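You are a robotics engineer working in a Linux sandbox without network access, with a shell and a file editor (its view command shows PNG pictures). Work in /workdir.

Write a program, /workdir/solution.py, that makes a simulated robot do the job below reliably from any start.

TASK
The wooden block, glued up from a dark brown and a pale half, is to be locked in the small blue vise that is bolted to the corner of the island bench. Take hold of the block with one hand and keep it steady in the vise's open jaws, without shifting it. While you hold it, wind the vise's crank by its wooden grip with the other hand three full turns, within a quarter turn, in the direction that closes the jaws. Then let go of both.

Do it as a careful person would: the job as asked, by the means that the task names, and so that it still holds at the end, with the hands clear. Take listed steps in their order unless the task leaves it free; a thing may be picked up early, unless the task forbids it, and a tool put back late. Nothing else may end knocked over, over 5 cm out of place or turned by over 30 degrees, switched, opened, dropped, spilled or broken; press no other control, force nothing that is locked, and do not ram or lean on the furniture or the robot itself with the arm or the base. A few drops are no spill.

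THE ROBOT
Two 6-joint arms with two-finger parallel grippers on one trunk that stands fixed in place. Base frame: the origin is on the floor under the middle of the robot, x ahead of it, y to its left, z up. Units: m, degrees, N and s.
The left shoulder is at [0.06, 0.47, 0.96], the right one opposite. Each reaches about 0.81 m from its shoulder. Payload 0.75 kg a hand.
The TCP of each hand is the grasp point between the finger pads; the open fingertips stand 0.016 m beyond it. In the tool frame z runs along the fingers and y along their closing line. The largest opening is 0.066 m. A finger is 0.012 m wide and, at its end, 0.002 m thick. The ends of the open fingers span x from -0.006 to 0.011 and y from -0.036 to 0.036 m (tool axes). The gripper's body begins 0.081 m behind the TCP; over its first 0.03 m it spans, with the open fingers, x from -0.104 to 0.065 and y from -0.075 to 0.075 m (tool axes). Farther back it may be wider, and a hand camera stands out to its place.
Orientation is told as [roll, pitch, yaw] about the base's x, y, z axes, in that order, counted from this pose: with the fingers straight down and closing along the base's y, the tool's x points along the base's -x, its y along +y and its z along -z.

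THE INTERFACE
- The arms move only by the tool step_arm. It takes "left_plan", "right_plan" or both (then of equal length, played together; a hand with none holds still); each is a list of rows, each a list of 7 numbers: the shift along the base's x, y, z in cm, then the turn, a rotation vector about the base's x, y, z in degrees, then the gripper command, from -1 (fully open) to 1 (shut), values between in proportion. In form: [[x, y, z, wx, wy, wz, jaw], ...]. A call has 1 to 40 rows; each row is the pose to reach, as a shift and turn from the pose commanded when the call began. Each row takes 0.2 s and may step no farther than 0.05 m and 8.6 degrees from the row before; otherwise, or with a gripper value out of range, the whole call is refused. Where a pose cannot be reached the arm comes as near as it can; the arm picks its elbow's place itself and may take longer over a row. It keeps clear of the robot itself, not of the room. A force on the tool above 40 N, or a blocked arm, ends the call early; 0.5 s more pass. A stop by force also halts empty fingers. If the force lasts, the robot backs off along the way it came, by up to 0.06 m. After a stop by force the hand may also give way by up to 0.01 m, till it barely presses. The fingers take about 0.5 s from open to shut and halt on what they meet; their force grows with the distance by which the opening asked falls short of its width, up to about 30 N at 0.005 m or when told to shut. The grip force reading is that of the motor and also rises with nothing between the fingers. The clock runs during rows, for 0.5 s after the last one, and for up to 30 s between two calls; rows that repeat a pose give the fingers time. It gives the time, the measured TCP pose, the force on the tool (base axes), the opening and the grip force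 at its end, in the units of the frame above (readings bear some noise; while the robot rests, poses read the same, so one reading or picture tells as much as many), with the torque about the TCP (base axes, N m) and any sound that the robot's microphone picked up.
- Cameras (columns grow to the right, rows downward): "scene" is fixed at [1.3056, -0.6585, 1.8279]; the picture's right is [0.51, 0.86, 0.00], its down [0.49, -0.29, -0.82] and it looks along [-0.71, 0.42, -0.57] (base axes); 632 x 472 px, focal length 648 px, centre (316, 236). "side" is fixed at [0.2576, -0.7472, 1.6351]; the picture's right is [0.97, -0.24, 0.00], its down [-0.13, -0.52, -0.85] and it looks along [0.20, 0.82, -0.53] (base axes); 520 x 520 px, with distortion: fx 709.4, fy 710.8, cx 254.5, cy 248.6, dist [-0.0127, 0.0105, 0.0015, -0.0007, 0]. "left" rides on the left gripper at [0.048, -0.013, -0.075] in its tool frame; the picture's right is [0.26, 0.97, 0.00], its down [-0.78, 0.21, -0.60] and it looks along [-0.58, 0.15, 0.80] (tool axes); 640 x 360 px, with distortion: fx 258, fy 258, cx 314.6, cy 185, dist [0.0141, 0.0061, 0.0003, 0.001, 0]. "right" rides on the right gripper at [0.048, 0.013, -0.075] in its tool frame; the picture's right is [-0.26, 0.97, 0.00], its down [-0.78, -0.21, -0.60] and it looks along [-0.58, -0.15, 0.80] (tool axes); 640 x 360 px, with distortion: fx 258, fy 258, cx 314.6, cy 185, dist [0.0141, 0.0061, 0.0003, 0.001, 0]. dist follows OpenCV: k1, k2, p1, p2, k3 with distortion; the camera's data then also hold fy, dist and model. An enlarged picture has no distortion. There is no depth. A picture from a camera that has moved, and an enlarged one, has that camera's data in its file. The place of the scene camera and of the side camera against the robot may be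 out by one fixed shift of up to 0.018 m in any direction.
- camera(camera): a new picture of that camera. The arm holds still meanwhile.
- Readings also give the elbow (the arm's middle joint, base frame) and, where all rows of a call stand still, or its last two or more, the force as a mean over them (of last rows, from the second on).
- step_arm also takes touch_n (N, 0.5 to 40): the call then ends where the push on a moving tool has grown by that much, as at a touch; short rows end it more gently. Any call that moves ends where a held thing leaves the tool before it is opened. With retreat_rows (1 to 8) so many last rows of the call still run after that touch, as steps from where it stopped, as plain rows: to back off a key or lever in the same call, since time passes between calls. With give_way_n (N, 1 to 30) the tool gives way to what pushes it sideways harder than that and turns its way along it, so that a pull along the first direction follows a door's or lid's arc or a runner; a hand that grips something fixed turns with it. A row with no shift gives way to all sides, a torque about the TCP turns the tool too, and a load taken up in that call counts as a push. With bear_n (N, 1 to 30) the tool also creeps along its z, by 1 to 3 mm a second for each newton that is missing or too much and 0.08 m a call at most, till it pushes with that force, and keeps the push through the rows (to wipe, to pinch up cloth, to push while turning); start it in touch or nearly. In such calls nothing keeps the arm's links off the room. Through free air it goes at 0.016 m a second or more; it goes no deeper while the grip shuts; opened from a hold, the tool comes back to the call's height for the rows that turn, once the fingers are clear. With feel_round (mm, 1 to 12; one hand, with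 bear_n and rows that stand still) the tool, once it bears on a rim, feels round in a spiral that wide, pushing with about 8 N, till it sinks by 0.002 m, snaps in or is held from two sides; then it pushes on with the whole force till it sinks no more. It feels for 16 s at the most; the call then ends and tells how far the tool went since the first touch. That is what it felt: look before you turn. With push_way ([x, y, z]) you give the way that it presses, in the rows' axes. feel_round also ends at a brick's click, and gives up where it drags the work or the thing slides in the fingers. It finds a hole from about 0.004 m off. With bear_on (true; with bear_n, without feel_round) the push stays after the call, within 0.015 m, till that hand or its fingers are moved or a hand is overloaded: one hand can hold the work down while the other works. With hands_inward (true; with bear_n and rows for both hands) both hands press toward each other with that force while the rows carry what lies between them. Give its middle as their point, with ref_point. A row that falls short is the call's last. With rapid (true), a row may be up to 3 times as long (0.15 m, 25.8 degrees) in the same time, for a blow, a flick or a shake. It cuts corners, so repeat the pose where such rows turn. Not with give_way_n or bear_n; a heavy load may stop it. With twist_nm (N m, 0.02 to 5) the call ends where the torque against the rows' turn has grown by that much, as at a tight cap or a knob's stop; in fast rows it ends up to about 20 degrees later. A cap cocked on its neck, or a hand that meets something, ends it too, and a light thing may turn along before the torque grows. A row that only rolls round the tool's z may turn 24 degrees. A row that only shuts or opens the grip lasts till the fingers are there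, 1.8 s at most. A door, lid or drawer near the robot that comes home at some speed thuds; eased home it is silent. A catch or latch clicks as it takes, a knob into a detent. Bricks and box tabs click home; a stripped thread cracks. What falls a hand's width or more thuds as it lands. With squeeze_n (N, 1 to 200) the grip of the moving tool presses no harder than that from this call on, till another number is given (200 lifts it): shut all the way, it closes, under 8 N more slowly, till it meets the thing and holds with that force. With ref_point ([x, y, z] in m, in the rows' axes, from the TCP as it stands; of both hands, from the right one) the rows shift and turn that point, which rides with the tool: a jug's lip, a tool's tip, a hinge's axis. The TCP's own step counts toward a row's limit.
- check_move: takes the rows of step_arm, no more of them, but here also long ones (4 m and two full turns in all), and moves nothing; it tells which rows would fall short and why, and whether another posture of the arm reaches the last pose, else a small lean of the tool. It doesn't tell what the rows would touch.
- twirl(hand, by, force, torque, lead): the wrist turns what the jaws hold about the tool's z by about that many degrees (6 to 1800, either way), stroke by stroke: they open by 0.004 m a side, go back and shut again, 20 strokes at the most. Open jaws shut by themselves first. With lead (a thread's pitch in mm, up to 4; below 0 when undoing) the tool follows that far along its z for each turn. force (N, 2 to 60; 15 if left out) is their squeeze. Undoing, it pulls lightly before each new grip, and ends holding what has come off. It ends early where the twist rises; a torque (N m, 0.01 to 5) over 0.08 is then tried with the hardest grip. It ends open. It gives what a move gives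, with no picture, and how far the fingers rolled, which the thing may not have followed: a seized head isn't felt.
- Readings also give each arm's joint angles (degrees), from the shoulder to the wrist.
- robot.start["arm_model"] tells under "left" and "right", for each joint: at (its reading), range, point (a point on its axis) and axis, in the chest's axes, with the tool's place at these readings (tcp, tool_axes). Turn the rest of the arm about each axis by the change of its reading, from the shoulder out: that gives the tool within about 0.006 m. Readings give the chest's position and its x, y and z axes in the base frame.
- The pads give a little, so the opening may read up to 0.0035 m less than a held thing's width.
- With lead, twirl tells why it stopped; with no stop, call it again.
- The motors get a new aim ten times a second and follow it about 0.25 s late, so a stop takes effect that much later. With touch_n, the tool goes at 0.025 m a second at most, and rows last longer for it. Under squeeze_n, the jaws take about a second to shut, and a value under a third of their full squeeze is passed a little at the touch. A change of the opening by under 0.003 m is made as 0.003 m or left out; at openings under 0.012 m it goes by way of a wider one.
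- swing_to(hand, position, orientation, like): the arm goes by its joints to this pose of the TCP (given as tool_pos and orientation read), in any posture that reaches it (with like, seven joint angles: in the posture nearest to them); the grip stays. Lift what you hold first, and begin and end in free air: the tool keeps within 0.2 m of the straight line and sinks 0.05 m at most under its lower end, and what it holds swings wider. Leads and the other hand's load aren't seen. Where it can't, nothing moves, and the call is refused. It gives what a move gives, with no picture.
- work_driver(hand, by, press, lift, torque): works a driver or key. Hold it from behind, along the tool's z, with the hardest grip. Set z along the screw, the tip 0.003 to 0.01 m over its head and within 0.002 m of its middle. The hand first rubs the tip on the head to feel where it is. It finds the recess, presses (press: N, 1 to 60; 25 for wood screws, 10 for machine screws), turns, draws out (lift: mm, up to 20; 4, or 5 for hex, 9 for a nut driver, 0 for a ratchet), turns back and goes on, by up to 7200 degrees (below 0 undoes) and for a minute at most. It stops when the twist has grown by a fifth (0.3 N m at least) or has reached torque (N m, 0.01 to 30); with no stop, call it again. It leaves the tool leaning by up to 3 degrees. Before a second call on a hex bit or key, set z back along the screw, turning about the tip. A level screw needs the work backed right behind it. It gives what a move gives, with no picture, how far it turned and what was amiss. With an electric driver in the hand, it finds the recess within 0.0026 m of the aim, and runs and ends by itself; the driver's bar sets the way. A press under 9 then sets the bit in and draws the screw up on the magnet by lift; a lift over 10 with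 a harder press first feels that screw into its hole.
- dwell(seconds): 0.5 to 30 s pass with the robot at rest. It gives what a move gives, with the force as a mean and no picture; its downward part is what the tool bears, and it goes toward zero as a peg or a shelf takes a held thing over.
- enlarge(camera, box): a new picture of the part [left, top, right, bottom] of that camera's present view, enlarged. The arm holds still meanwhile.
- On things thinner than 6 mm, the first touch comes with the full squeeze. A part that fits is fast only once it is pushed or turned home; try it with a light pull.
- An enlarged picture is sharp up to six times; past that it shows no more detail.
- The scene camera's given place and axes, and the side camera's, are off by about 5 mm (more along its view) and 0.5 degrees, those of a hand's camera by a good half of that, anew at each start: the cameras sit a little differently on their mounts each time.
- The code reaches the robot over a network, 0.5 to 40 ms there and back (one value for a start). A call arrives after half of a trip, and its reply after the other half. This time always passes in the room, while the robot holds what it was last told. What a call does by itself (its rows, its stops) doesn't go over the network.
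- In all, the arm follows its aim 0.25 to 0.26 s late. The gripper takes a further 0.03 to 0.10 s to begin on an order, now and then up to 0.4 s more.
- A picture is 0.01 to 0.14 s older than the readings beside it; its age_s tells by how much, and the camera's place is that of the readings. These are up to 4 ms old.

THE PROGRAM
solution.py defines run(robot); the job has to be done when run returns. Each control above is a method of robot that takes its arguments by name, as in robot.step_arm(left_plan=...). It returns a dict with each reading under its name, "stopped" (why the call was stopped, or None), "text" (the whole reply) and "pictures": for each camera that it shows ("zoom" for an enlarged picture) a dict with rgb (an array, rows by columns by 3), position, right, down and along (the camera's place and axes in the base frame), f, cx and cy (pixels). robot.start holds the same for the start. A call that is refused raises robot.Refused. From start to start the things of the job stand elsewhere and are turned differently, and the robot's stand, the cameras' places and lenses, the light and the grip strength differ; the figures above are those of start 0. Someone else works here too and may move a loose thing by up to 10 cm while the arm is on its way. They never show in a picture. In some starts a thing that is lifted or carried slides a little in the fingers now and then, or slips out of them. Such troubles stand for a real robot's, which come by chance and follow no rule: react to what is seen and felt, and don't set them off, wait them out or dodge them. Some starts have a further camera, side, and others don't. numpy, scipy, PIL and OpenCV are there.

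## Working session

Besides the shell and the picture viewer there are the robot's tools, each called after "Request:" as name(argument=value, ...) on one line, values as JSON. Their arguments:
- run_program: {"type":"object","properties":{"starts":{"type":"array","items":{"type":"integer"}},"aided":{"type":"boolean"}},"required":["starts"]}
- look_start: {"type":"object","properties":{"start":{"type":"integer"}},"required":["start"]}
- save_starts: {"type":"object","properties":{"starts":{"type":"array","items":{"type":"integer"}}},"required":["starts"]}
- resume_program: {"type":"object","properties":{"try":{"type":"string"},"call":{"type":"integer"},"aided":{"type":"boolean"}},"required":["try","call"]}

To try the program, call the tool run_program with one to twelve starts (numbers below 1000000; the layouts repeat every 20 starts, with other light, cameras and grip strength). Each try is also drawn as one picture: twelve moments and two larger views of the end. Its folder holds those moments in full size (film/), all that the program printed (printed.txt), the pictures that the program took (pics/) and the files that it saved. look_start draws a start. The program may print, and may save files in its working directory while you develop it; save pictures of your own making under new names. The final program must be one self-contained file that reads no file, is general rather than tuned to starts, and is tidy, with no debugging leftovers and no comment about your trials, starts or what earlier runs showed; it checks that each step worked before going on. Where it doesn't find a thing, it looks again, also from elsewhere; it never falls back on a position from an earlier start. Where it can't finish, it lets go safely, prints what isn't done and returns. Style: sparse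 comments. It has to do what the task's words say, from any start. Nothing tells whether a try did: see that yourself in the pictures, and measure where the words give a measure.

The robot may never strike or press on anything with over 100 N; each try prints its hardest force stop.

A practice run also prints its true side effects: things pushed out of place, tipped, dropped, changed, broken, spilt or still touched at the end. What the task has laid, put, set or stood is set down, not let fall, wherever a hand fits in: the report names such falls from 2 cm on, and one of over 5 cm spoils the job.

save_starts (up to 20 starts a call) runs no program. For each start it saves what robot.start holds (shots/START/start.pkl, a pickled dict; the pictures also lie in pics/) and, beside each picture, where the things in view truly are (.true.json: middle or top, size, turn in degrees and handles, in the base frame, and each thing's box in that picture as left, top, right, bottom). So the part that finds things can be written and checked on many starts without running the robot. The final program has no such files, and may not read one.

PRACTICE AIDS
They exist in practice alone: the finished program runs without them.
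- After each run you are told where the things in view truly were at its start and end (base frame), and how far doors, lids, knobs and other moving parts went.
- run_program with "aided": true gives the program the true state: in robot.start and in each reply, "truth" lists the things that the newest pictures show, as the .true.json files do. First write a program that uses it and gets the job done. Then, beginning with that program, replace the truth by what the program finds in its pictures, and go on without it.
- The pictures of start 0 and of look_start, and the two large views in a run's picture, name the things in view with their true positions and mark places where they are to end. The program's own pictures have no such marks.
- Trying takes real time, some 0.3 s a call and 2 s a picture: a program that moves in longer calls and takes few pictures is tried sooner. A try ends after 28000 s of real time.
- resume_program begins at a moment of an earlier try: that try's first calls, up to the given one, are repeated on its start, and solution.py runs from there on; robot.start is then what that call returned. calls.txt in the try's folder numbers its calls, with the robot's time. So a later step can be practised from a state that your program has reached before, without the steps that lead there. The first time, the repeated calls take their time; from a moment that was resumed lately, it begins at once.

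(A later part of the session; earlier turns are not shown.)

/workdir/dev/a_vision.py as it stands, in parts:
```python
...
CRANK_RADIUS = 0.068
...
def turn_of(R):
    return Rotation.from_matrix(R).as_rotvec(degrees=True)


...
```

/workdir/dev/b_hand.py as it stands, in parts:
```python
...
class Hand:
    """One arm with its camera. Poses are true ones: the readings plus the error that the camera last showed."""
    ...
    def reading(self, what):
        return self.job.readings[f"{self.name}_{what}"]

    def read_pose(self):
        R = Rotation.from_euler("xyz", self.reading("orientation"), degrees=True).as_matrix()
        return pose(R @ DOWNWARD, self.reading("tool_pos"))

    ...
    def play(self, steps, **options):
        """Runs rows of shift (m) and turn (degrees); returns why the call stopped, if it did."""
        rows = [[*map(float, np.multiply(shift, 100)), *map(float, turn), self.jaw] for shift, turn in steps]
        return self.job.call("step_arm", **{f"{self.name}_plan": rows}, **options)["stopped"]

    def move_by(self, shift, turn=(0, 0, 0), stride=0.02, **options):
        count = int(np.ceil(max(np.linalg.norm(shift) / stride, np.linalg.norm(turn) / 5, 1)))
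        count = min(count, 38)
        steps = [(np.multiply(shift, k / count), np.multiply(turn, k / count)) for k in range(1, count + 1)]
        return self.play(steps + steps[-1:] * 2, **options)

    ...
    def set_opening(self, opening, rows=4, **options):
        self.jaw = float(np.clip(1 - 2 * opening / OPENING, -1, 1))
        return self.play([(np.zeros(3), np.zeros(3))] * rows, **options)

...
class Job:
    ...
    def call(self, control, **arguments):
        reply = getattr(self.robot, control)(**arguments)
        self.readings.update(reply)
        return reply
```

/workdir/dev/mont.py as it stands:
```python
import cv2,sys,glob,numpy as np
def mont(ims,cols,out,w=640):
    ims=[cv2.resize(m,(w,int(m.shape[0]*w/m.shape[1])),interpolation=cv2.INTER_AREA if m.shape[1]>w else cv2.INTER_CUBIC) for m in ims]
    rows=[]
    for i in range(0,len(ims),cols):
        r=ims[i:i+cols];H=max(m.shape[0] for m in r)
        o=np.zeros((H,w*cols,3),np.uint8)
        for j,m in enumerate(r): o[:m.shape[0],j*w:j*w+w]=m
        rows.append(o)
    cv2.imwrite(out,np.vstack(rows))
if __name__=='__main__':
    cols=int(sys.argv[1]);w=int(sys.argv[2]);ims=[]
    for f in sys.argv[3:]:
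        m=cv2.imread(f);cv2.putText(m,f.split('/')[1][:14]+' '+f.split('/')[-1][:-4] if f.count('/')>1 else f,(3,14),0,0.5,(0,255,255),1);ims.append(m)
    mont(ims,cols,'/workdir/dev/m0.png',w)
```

Request:
run_program(starts=[8], aided=true)

```text
start 8: the program ran to its end; ended at 61 s after 56 calls; force stops 5, the hardest at 43 N; side effects: glue up is still touched; vise crank is still touched; picture: runs/006_start8/film.png
truly, at the start (base frame, m): glued block middle [0.54, 0.141, 0.935], turned 0.0 degrees; vise crank middle [0.54, -0.025, 0.922], turned to 0.0 degrees (shut 0.0, open 1800.0); vise jaw middle [0.54, 0.066, 0.917], slid to 0.0 (shut -0.001, open 0.041); pouring medium pump middle [0.515, 0.38, 1.025], slid to -0.0 (shut 0.0, open 0.013); pouring medium jar middle [0.5, 0.38, 0.921], turned 90.0 degrees
truly, at the end (base frame, m): glued block middle [0.539, 0.142, 0.935], turned 0.0 degrees; vise crank middle [0.57, -0.023, 0.902], turned to 67.4 degrees (shut 0.0, open 1800.0); vise jaw middle [0.54, 0.068, 0.917], slid to 0.0015 (shut -0.001, open 0.041); pouring medium pump middle [0.515, 0.38, 1.025], slid to -0.0 (shut 0.0, open 0.013); pouring medium jar middle [0.5, 0.38, 0.921], turned 90.0 degrees; badge press ram middle [0.84, 0.21, 0.946], slid to -0.0 (shut -0.001, open 0.036); badge press lever middle [0.802, 0.246, 1.143], turned to -0.0 degrees (shut 0.0, open 80.0); badge press die tray middle [0.857, 0.21, 0.876], slid to 0.0 (shut 0.0, open 0.085); resin lamp middle [0.7, 0.55, 0.902], turned 90.0 degrees
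truly, parts that move: vise crank turns from 0 (shut) to 1800 (open) degrees: 0 at the start, 0 to 123.7 on the way, 67.4 at the end; vise jaw slides from -1 (shut) to 41 (open) mm: 0 at the start, 0 to 2.7 on the way, 1.5 at the end; pouring medium pump slides from 0 (shut) to 13 (open) mm: -0 at the start, -0 to -0 on the way, -0 at the end; badge press lever turns from 0 (shut) to 80 (open) degrees: -0 at the start, -0 to -0 on the way, -0 at the end; badge press ram slides from -1 (shut) to 36 (open) mm: -0 at the start, -0 to -0 on the way, -0 at the end; badge press die tray slides from 0 (shut) to 85 (open) mm: 0 at the start, 0 to 0 on the way, 0 at the end
.2] q 0.61 err [  8.7 -11.4   4.6] [ 1.1 -0.4 -2.5] 
R [0, 0, 0] t42.3 F [-13.2, -10.7, 4.2] gap 0.0661 0.0 miss [-0.7 -0.9 -1.1] [-0.1  0.1  0.3] q 0.64 err [  8.6 -11.3   4.7] [ 1.2 -0.4 -2.5] 
shut t47.1 F [-7.2, -7.2, 5.3] gap 0.0197 19.5 miss [-0.8 -1.7  0. ] [ 0.3 -0.3  0.4] q 0.68 err [  8.4 -11.3   4.8] [ 1.1 -0.2 -2.5] 
 blk [0.54, 0.143, 0.935] 0.0 1 crank 0.1 [[0.54, -0.057, 0.958]] jaw 0.0
crank 45 read 41.5 r 71.5 y 1.4 t49.5 F [-14.3, -9.8, 8.8] gap 0.0177 19.2 
     blk [0.54, 0.143, 0.935] 0.0 1 crank 37.3 [[0.581, -0.056, 0.944]] jaw 0.0008
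crank 90 read 71.2 r 77.1 y 2.1 t51.8 F [-2.5, -0.8, 14.7] gap 0.0165 20.4 
     blk [0.54, 0.143, 0.935] 0.0 1 crank 68.2 [[0.603, -0.055, 0.915]] jaw 0.0015
crank 135 read 102.5 r 72.1 y -2.1 t53.4 F [-9.3, -5.5, -2.1] gap 0.018 19.7 stopped in row 6 (right hand): the force on the tool passed its limit at 41 N (the readings are from after the stop); the commanded pose is now the measured one
     blk [0.54, 0.142, 0.936] 0.0 1 crank 102.9 [[0.606, -0.055, 0.875]] jaw 0.0023
crank 180 read 107.0 r 70.6 y -4.3 t54.9 F [-5.3, -3.0, 1.5] gap 0.0191 19.1 stopped in row 3 (right hand): the force on the tool passed its limit at 43 N (the readings are from after the stop); the commanded pose is now the measured one
     blk [0.539, 0.142, 0.936] 0.0 1 crank 107.3 [[0.605, -0.055, 0.87]] jaw 0.0024
crank 225 read 117.6 r 67.9 y -6.6 t55.8 F [-25.8, -16.6, 5.0] gap 0.0197 22.4 stopped in row 3 (right hand): the force on the tool passed its limit at 40 N (the readings are from after the stop); the commanded pose is now the measured one
     blk [0.539, 0.141, 0.936] 0.0 0 crank 117.4 [[0.6, -0.054, 0.859]] jaw 0.0026
crank 270 read 124.6 r 65.9 y -7.3 t57.0 F [-15.6, -9.3, 5.4] gap 0.0194 21.3 stopped in row 3 (right hand): the force on the tool passed its limit at 40 N (the readings are from after the stop); the commanded pose is now the measured one
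     blk [0.539, 0.142, 0.935] 0.0 0 crank 123.7 [[0.597, -0.054, 0.852]] jaw 0.0027
crank 315 read 106.0 r 70.5 y -7.3 t58.8 F [-24.6, -17.1, -1.0] gap 0.0197 21.6 
     blk [0.539, 0.141, 0.936] 0.0 0 crank 106.2 [[0.605, -0.055, 0.871]] jaw 0.0024
crank 360 read 77.6 r 116.5 y 5.4 t60.9 F [-1.9, -1.6, 1.2] gap 0.007 18.9 stopped in row 6 (right hand): the force on the tool passed its limit at 40 N (the readings are from after the stop); the commanded pose is now the measured one
     blk [0.539, 0.142, 0.935] 0.0 0 crank 67.4 [[0.603, -0.056, 0.916]] jaw 0.0015
```

```bash
cd /workdir; head -22 runs/006_start8/printed.txt; python3 dev/mont.py 4 480 $(ls runs/006_start8/pics/*_left.png | tail -3) $(ls runs/006_start8/pics/*_right.png | tail -9 | head -5)
```

```text
L [-0.12, 0, 0.07] t4.3 F [11.6, -15.7, 4.8] gap 0.0661 0.0 miss [-0.5 -1.7 -1.3] [-0.7  1.1 -0.3] q 0.71 err [ 0.7 -1.9 -0. ] [ 0.6 -0.6 -0. ] 
L [-0.05, 0, 0.04] t6.8 F [-13.3, 12.2, -4.2] gap 0.0661 0.0 miss [ 3.6 -5.5 -9.4] [ 0.9  0.9 -0.4] q 0.67 err [ 0.7 -1.6 -0.8] [ 0.6 -0.9  0.1] 
L [-0.01, 0, 0.022] t8.5 F [-15.1, 13.2, -3.8] gap 0.0661 0.0 miss [1.4 1.2 1.6] [ 0.2 -0.1  0.1] q 0.61 err [ 0.7 -1.1 -0.8] [ 0.5 -0.6 -0.1] 
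L [0, 0, 0.012] t10.3 F [-16.1, 13.4, -3.2] gap 0.0661 0.1 miss [ 0.7 -0.4  0.6] [ 0.1 -0.2 -0. ] q 0.55 err [ 0.6 -1.2 -0.8] [ 0.4 -0.7  0. ] 
L [0, 0, 0.012] t12.2 F [-16.7, 12.8, -3.1] gap 0.0661 0.1 miss [ 0.3  0.1 -0.2] [-0.  -0.1 -0. ] q 0.55 err [ 0.5 -1.4 -0.6] [ 0.6 -0.7  0. ] 
L [0, 0, 0.005] t14.1 F [1.7, -1.0, 5.6] gap 0.0661 0.0 miss [-2.2  2.3 -5. ] [0.7 0.3 0.1] q 0.60 err [ 0.7 -1.1 -0.9] [ 0.3 -0.6  0.2] 
L [0, 0, 0.002] t15.4 F [-1.2, 0.5, 5.2] gap 0.0661 0.1 miss [-0.8  0.5 -0.5] [-0.5  0.1  0.3] q 0.62 err [ 0.6 -1.1 -0.7] [ 0.9 -0.7 -0.1] 
L [0, 0, 0] t16.7 F [9.2, -10.6, 13.0] gap 0.0661 0.1 miss [-0.1 -0.1  0.8] [-0.5  0.1  0.1] q 0.54 err [-0.  -1.3 -0.4] [ 0.9 -0.7 -0. ] 
L [0, 0, 0] t18.6 F [8.3, -10.0, 11.5] gap 0.0661 0.0 miss [ 0.1 -0.1  0.7] [-0.6  0.2  0.1] q 0.58 err [-0.1 -1.3 -0.4] [ 1.  -0.7 -0.1] 
L [0, 0, 0] t20.5 F [9.2, -11.6, 12.5] gap 0.0661 0.0 miss [ 0.1 -0.2  0.6] [-0.2  0.3  0.1] q 0.57 err [-0.2 -1.3 -0.4] [ 0.9 -0.7 -0.1] 
44 t22.9 F [-0.9, -0.3, 7.4] gap 0.0447 2.1 miss [-0.9 -2.7  0.5] [-0.2  0.1 -0.3] q 0.53 err [ 0.1 -1.3 -0.7] [ 1.  -0.7 -0. ] 
 blk [0.54, 0.141, 0.935] 0.0 0 crank 0.0 [[0.54, -0.057, 0.958]] jaw 0.0
shut t26.6 F [4.7, -6.1, 8.6] gap 0.0357 12.1 miss [-1.5 -0.2  1.2] [-1.1  0.3 -0.1] q 0.52 err [ 1.  -3.3 -1.5] [ 2.2 -1.1 -0.1] 
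 blk [0.54, 0.143, 0.935] 0.0 0 crank 0.0 [[0.54, -0.057, 0.958]] jaw 0.0
[ 0.   0.   0.8  1.8 -0.8  0.3 -0.5 -0. ]
R far t32.5 F [4.5, 3.6, 6.4] gap 0.0661 0.0 miss [-5.6 10.3 -3. ] [-0.8  0.4  3.2] q 0.64 err [  5.  -11.1   4.9] [ 1.1 -0.8 -3.4] 
R [-0.03, -0.11, -0.01] t35.1 F [-12.8, -7.2, 5.4] gap 0.0661 0.1 miss [0.9 5.9 6.6] [ 0.3 -0.3 -0.3] q 0.64 err [  7.7 -14.1   4.4] [ 1.  -1.1 -2.8] 
R [0, -0.06, 0] t37.0 F [-13.5, -9.2, 3.9] gap 0.0661 0.1 miss [-1.4 -0.7  1.6] [ 0.1 -0.1 -0.2] q 0.54 err [  8.5 -12.1   5.1] [ 1.1 -0.8 -2.4] 
R [0, -0.06, 0] t38.8 F [-4.5, -5.1, 0.5] gap 0.0661 0.1 miss [-1.3 -1.9  1.6] [ 0.2 -0.  -0.2] q 0.53 err [  8.3 -11.4   5.2] [ 1.1 -0.8 -2.5] 
R [0, 0, 0] t40.9 F [-13.1, -11.0, 3.5] gap 0.0661 0.0 miss [ 1.4  1.7 -0.1] [-0.3 -0.5 -0.2] q 0.61 err [  8.7 -11.4   4.6] [ 1.1 -0.4 -2.5] 
R [0, 0, 0] t42.3 F [-13.2, -10.7, 4.2] gap 0.0661 0.0 miss [-0.7 -0.9 -1.1] [-0.1  0.1  0.3] q 0.64 err [  8.6 -11.3   4.7] [ 1.2 -0.4 -2.5] 
shut t47.1 F [-7.2, -7.2, 5.3] gap 0.0197 19.5 miss [-0.8 -1.7  0. ] [ 0.3 -0.3  0.4] q 0.68 err [  8.4 -11.3   4.8] [ 1.1 -0.2 -2.5] 
```

View /workdir/dev/m0.png

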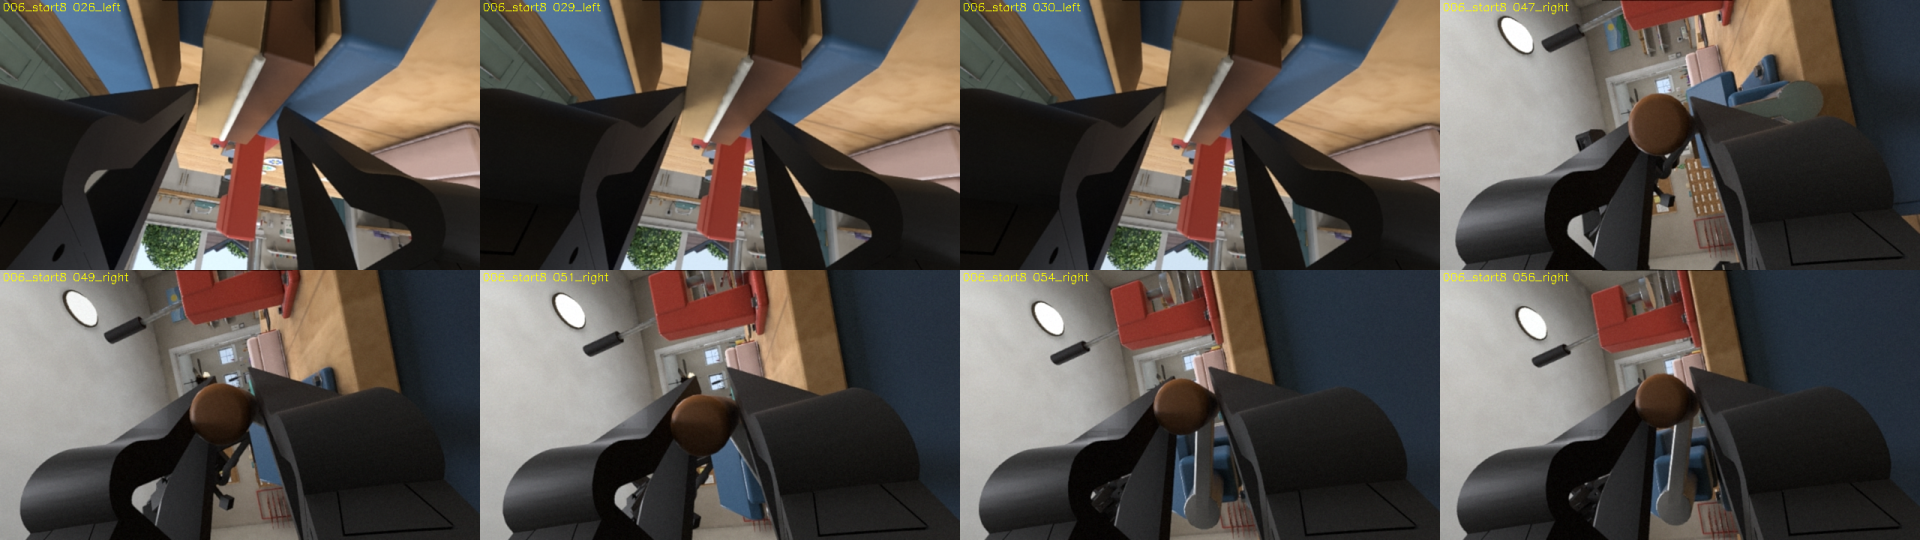

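```bash
cd /workdir; sed -n 28,44p runs/006_start8/calls.txt | tr '\n' ';'; python3 - <<'E'
import cv2,glob,numpy as np
fs=sorted(glob.glob('/workdir/runs/006_start8/pics/*_right.png'))[-9:][:6]
ims=[]
for f in fs:
    m=cv2.imread(f)[110:230,230:350].astype(float);m=np.clip(m*2.2,0,255).astype(np.uint8)
    ims.append(cv2.resize(m,None,fx=2.6,fy=2.6,interpolation=cv2.INTER_CUBIC))
cv2.imwrite('/workdir/dev/m0.png',np.hstack(ims))
E
```

```text
28 32.6 s camera;29 35.1 s step_arm;30 35.1 s camera;31 37.0 s step_arm;32 37.0 s camera;33 38.8 s step_arm;34 38.8 s camera;35 40.9 s step_arm;36 40.9 s camera;37 42.3 s step_arm;38 42.3 s camera;39 47.1 s step_arm;40 47.1 s camera;41 49.5 s step_arm;42 49.5 s camera;43 51.8 s step_arm;44 51.8 s camera;
```

View /workdir/dev/m0.png

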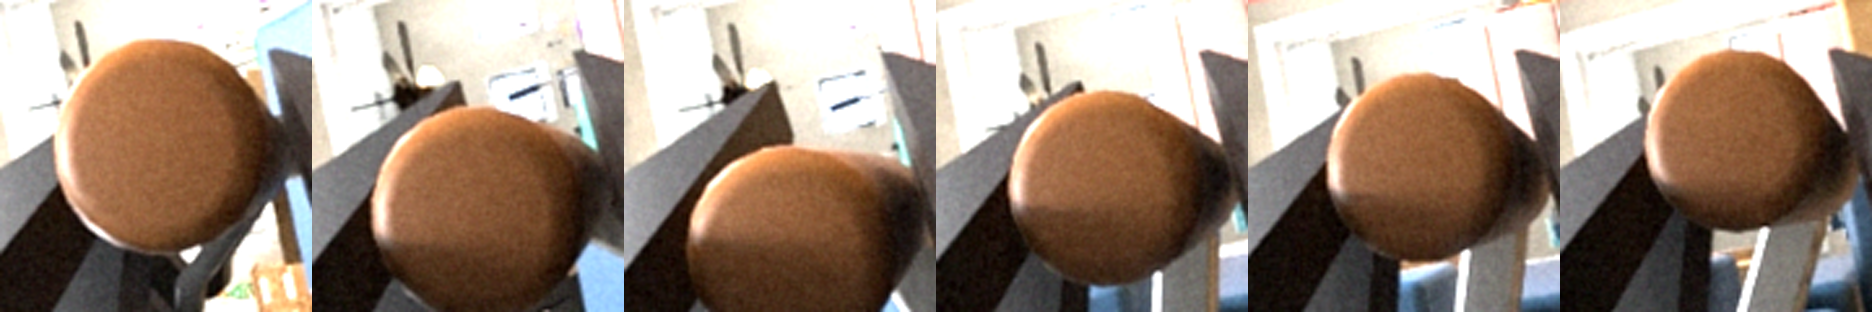

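```bash
cd /workdir; cat > dev/dbg.py <<'E'

np.set_printoptions(precision=1,suppress=True,linewidth=170)
import pickle
def tr(job):
    t={x['name']:x for x in job.readings.get('truth') or []}
    o=''
    if 'glued block' in t: b=t['glued block'];o+=f" blk {b['centre']} {b['yaw']} {b['tilt']}"
    if 'vise crank' in t: o+=f" crank {t['vise crank']['now']}"
    return o
P=lambda a:CRANK_RADIUS*np.array([np.sin(np.radians(a)),0,np.cos(np.radians(a))])
E
cat > dev/e5.py <<'E'
def run(robot):
    job=Job(robot);R=Hand(job,'right');Z=np.zeros(3)
    R.play([(Z,Z)])
    T0=R.read_pose();cmd=np.zeros(3);log=[]
    def show(tag):
        T=R.read_pose()
        print(tag,'lag',(cmd-(T[:3,3]-T0[:3,3]))*1000,'turn',turn_of(T[:3,:3]@T0[:3,:3].T),'F',R.reading('force'),'M',R.reading('moment'),R.reading('finger_gap'),R.reading('grasp_force'),job.readings['stopped'] or '')
    show('0')
    for name in ('open','shut'):
        if name=='shut': R.set_opening(0,6,squeeze_n=20);show('shut')
        for w in (15,-15,-15,15):
            R.move_by(Z,[0,w,0]);show(f'{name} {w}')
        job.call('camera',camera='right');print(tr(job))
    R.set_opening(.066)
    R.move_by([0,-.06,0]);cmd+=[0,-.06,0];show('back')
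    for a0 in range(0,390,30):
        R.play([(P(a0+k*7.5)-P(a0),Z) for k in range(1,5)]);cmd+=P(a0+30)-P(a0);show(f'free {a0+30}')
E
cat dev/a_vision.py dev/b_hand.py dev/dbg.py dev/e5.py > solution.py
```

```text
(no output)
```

Request:
resume_program(try="006_start8", call=38, aided=true)

```text
start 8: the program ran to its end; ended at 80 s after 27 calls; force stops 0; side effects: glue up is still touched; picture: runs/007_start8/film.png
truly, at the start (base frame, m): glued block middle [0.54, 0.141, 0.935], turned 0.0 degrees; vise crank middle [0.54, -0.025, 0.922], turned to 0.0 degrees (shut 0.0, open 1800.0); vise jaw middle [0.54, 0.066, 0.917], slid to 0.0 (shut -0.001, open 0.041); pouring medium pump middle [0.515, 0.38, 1.025], slid to -0.0 (shut 0.0, open 0.013); pouring medium jar middle [0.5, 0.38, 0.921], turned 90.0 degrees
truly, at the end (base frame, m): glued block middle [0.54, 0.142, 0.935], turned 0.0 degrees; vise crank middle [0.542, -0.025, 0.922], turned to 4.1 degrees (shut 0.0, open 1800.0); vise jaw middle [0.54, 0.066, 0.917], slid to 0.0001 (shut -0.001, open 0.041); pouring medium pump middle [0.515, 0.38, 1.025], slid to -0.0 (shut 0.0, open 0.013); pouring medium jar middle [0.5, 0.38, 0.921], turned 90.0 degrees; badge press ram middle [0.84, 0.21, 0.946], slid to -0.0 (shut -0.001, open 0.036); badge press lever middle [0.802, 0.246, 1.143], turned to -0.0 degrees (shut 0.0, open 80.0); badge press die tray middle [0.857, 0.21, 0.876], slid to 0.0 (shut 0.0, open 0.085); resin lamp middle [0.7, 0.55, 0.902], turned 90.0 degrees
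truly, parts that move: vise crank turns from 0 (shut) to 1800 (open) degrees: 0 at the start, 0 to 4.1 on the way, 4.1 at the end; vise jaw slides from -1 (shut) to 41 (open) mm: 0 at the start, 0 to 0.1 on the way, 0.1 at the end; pouring medium pump slides from 0 (shut) to 13 (open) mm: -0 at the start, -0 to -0 on the way, -0 at the end; badge press lever turns from 0 (shut) to 80 (open) degrees: -0 at the start, -0 to -0 on the way, -0 at the end; badge press ram slides from -1 (shut) to 36 (open) mm: -0 at the start, -0 to -0 on the way, -0 at the end; badge press die tray slides from 0 (shut) to 85 (open) mm: 0 at the start, 0 to 0 on the way, 0 at the end
 23.3] turn [-1.6 16.6 -0.4] F [0.9, 2.0, -7.3] M [-0.14, 0.07, -0.02] 0.0661 0.1 
open -15 lag [-3.1 -1.9 -4.7] turn [-0.1 -0.3 -0.2] F [2.7, 2.1, 5.3] M [-0.34, 0.21, -0.11] 0.0661 0.2 
open -15 lag [ 0.8 -2.8  0.1] turn [ -0.7 -14.5   0.1] F [-10.2, -7.6, 6.7] M [-0.44, 0.23, -0.05] 0.0661 0.0 
open 15 lag [-2.4 -2.3 18. ] turn [-1.1  0.9 -0.1] F [13.4, 8.8, -10.1] M [0.35, -0.2, 0.09] 0.0661 0.1 
 blk [0.54, 0.143, 0.935] 0.0 1 crank 0.0
shut lag [-2.5 -2.6  1.4] turn [ 0.1  0.1 -0.3] F [5.3, 2.9, -1.1] M [0.22, -0.21, 0.15] 0.0191 19.0 
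shut 15 lag [-2.7 -0.7  1.3] turn [ 0.1 14.8 -0.5] F [-1.0, -1.2, -1.2] M [0.42, -0.37, 0.05] 0.0194 20.9 
shut -15 lag [-2.3 -2.2  1.2] turn [-0.4  0.7 -0.3] F [3.3, 1.8, 3.5] M [-0.51, 0.35, -0.07] 0.0191 20.5 
shut -15 lag [ 0.  -2.8  1.6] turn [ -0.  -13.7  -0.1] F [-4.6, -2.4, 5.2] M [-0.43, 0.5, -0.13] 0.0194 21.3 
shut 15 lag [-4.6 -2.1  1.6] turn [-0.2 -1.  -0.5] F [11.2, 8.2, 0.3] M [0.43, -0.53, 0.14] 0.0197 21.8 
 blk [0.54, 0.142, 0.935] 0.0 1 crank 4.1
back lag [-1.  -3.7 17.4] turn [-1.1  1.4 -0.1] F [13.8, 9.7, -8.0] M [-0.36, 0.21, -0.23] 0.0658 0.2 
free 30 lag [ 2.9 -2.7 -1.7] turn [-0.2  0.2  0.1] F [-15.2, -7.8, 4.1] M [0.36, -0.19, 0.14] 0.0658 0.1 
free 60 lag [ 2.5 -2.6  1.9] turn [-0.6  0.6 -0.1] F [-14.8, -5.2, 6.6] M [-0.32, 0.23, -0.3] 0.0658 0.0 
free 90 lag [ 2.3 -2.1  2.3] turn [-0.4  0.9 -0. ] F [-13.7, -6.7, 7.4] M [-0.37, 0.22, -0.14] 0.0658 0.0 
free 120 lag [-2.6 -1.7 -4.5] turn [-0.1 -0.  -0.3] F [4.9, 1.1, 4.1] M [-0.43, 0.23, -0.12] 0.0658 0.1 
free 150 lag [-2.8 -1.3 -5.4] turn [-0.1 -0.1 -0.2] F [7.1, 2.7, 3.2] M [-0.44, 0.27, -0.09] 0.0658 0.1 
free 180 lag [ 0.6 -0.7  8.6] turn [-0.7  1.  -0.2] F [9.9, 4.3, -6.7] M [-0.41, 0.25, -0.03] 0.0658 0.1 
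free 210 lag [ 1.6 -0.7 14.2] turn [-1.   1.6 -0.2] F [11.4, 6.5, -13.6] M [-0.41, 0.29, -0.01] 0.0658 0.1 
free 240 lag [ 1.  -0.4 12.2] turn [-0.9  1.4 -0.2] F [10.1, 5.7, -11.7] M [-0.09, 0.07, 0.09] 0.0658 0.1 
free 270 lag [-1.2 -1.7 11. ] turn [-0.8  0.8 -0.2] F [9.9, 5.7, -13.4] M [0.3, -0.25, 0.11] 0.0658 0.1 
free 300 lag [ 3.3 -1.5 15.6] turn [-1.2  1.6 -0. ] F [-3.7, -0.9, -8.9] M [0.34, -0.2, 0.02] 0.0658 0.0 
free 330 lag [ 3.1 -3.3 17.2] turn [-1.1  1.6  0.2] F [-4.9, -1.3, -8.1] M [0.36, -0.23, 0.07] 0.0658 0.1 
free 360 lag [ 3.3 -3.4 -1.1] turn [-0.1 -0.1  0.2] F [-14.6, -6.7, 3.5] M [0.37, -0.24, 0.13] 0.0658 0.0 
free 390 lag [ 2.  -2.8 -1.3] turn [0.  0.  0.2] F [-14.8, -8.4, 4.8] M [0.37, -0.21, 0.13] 0.0658 0.0
```

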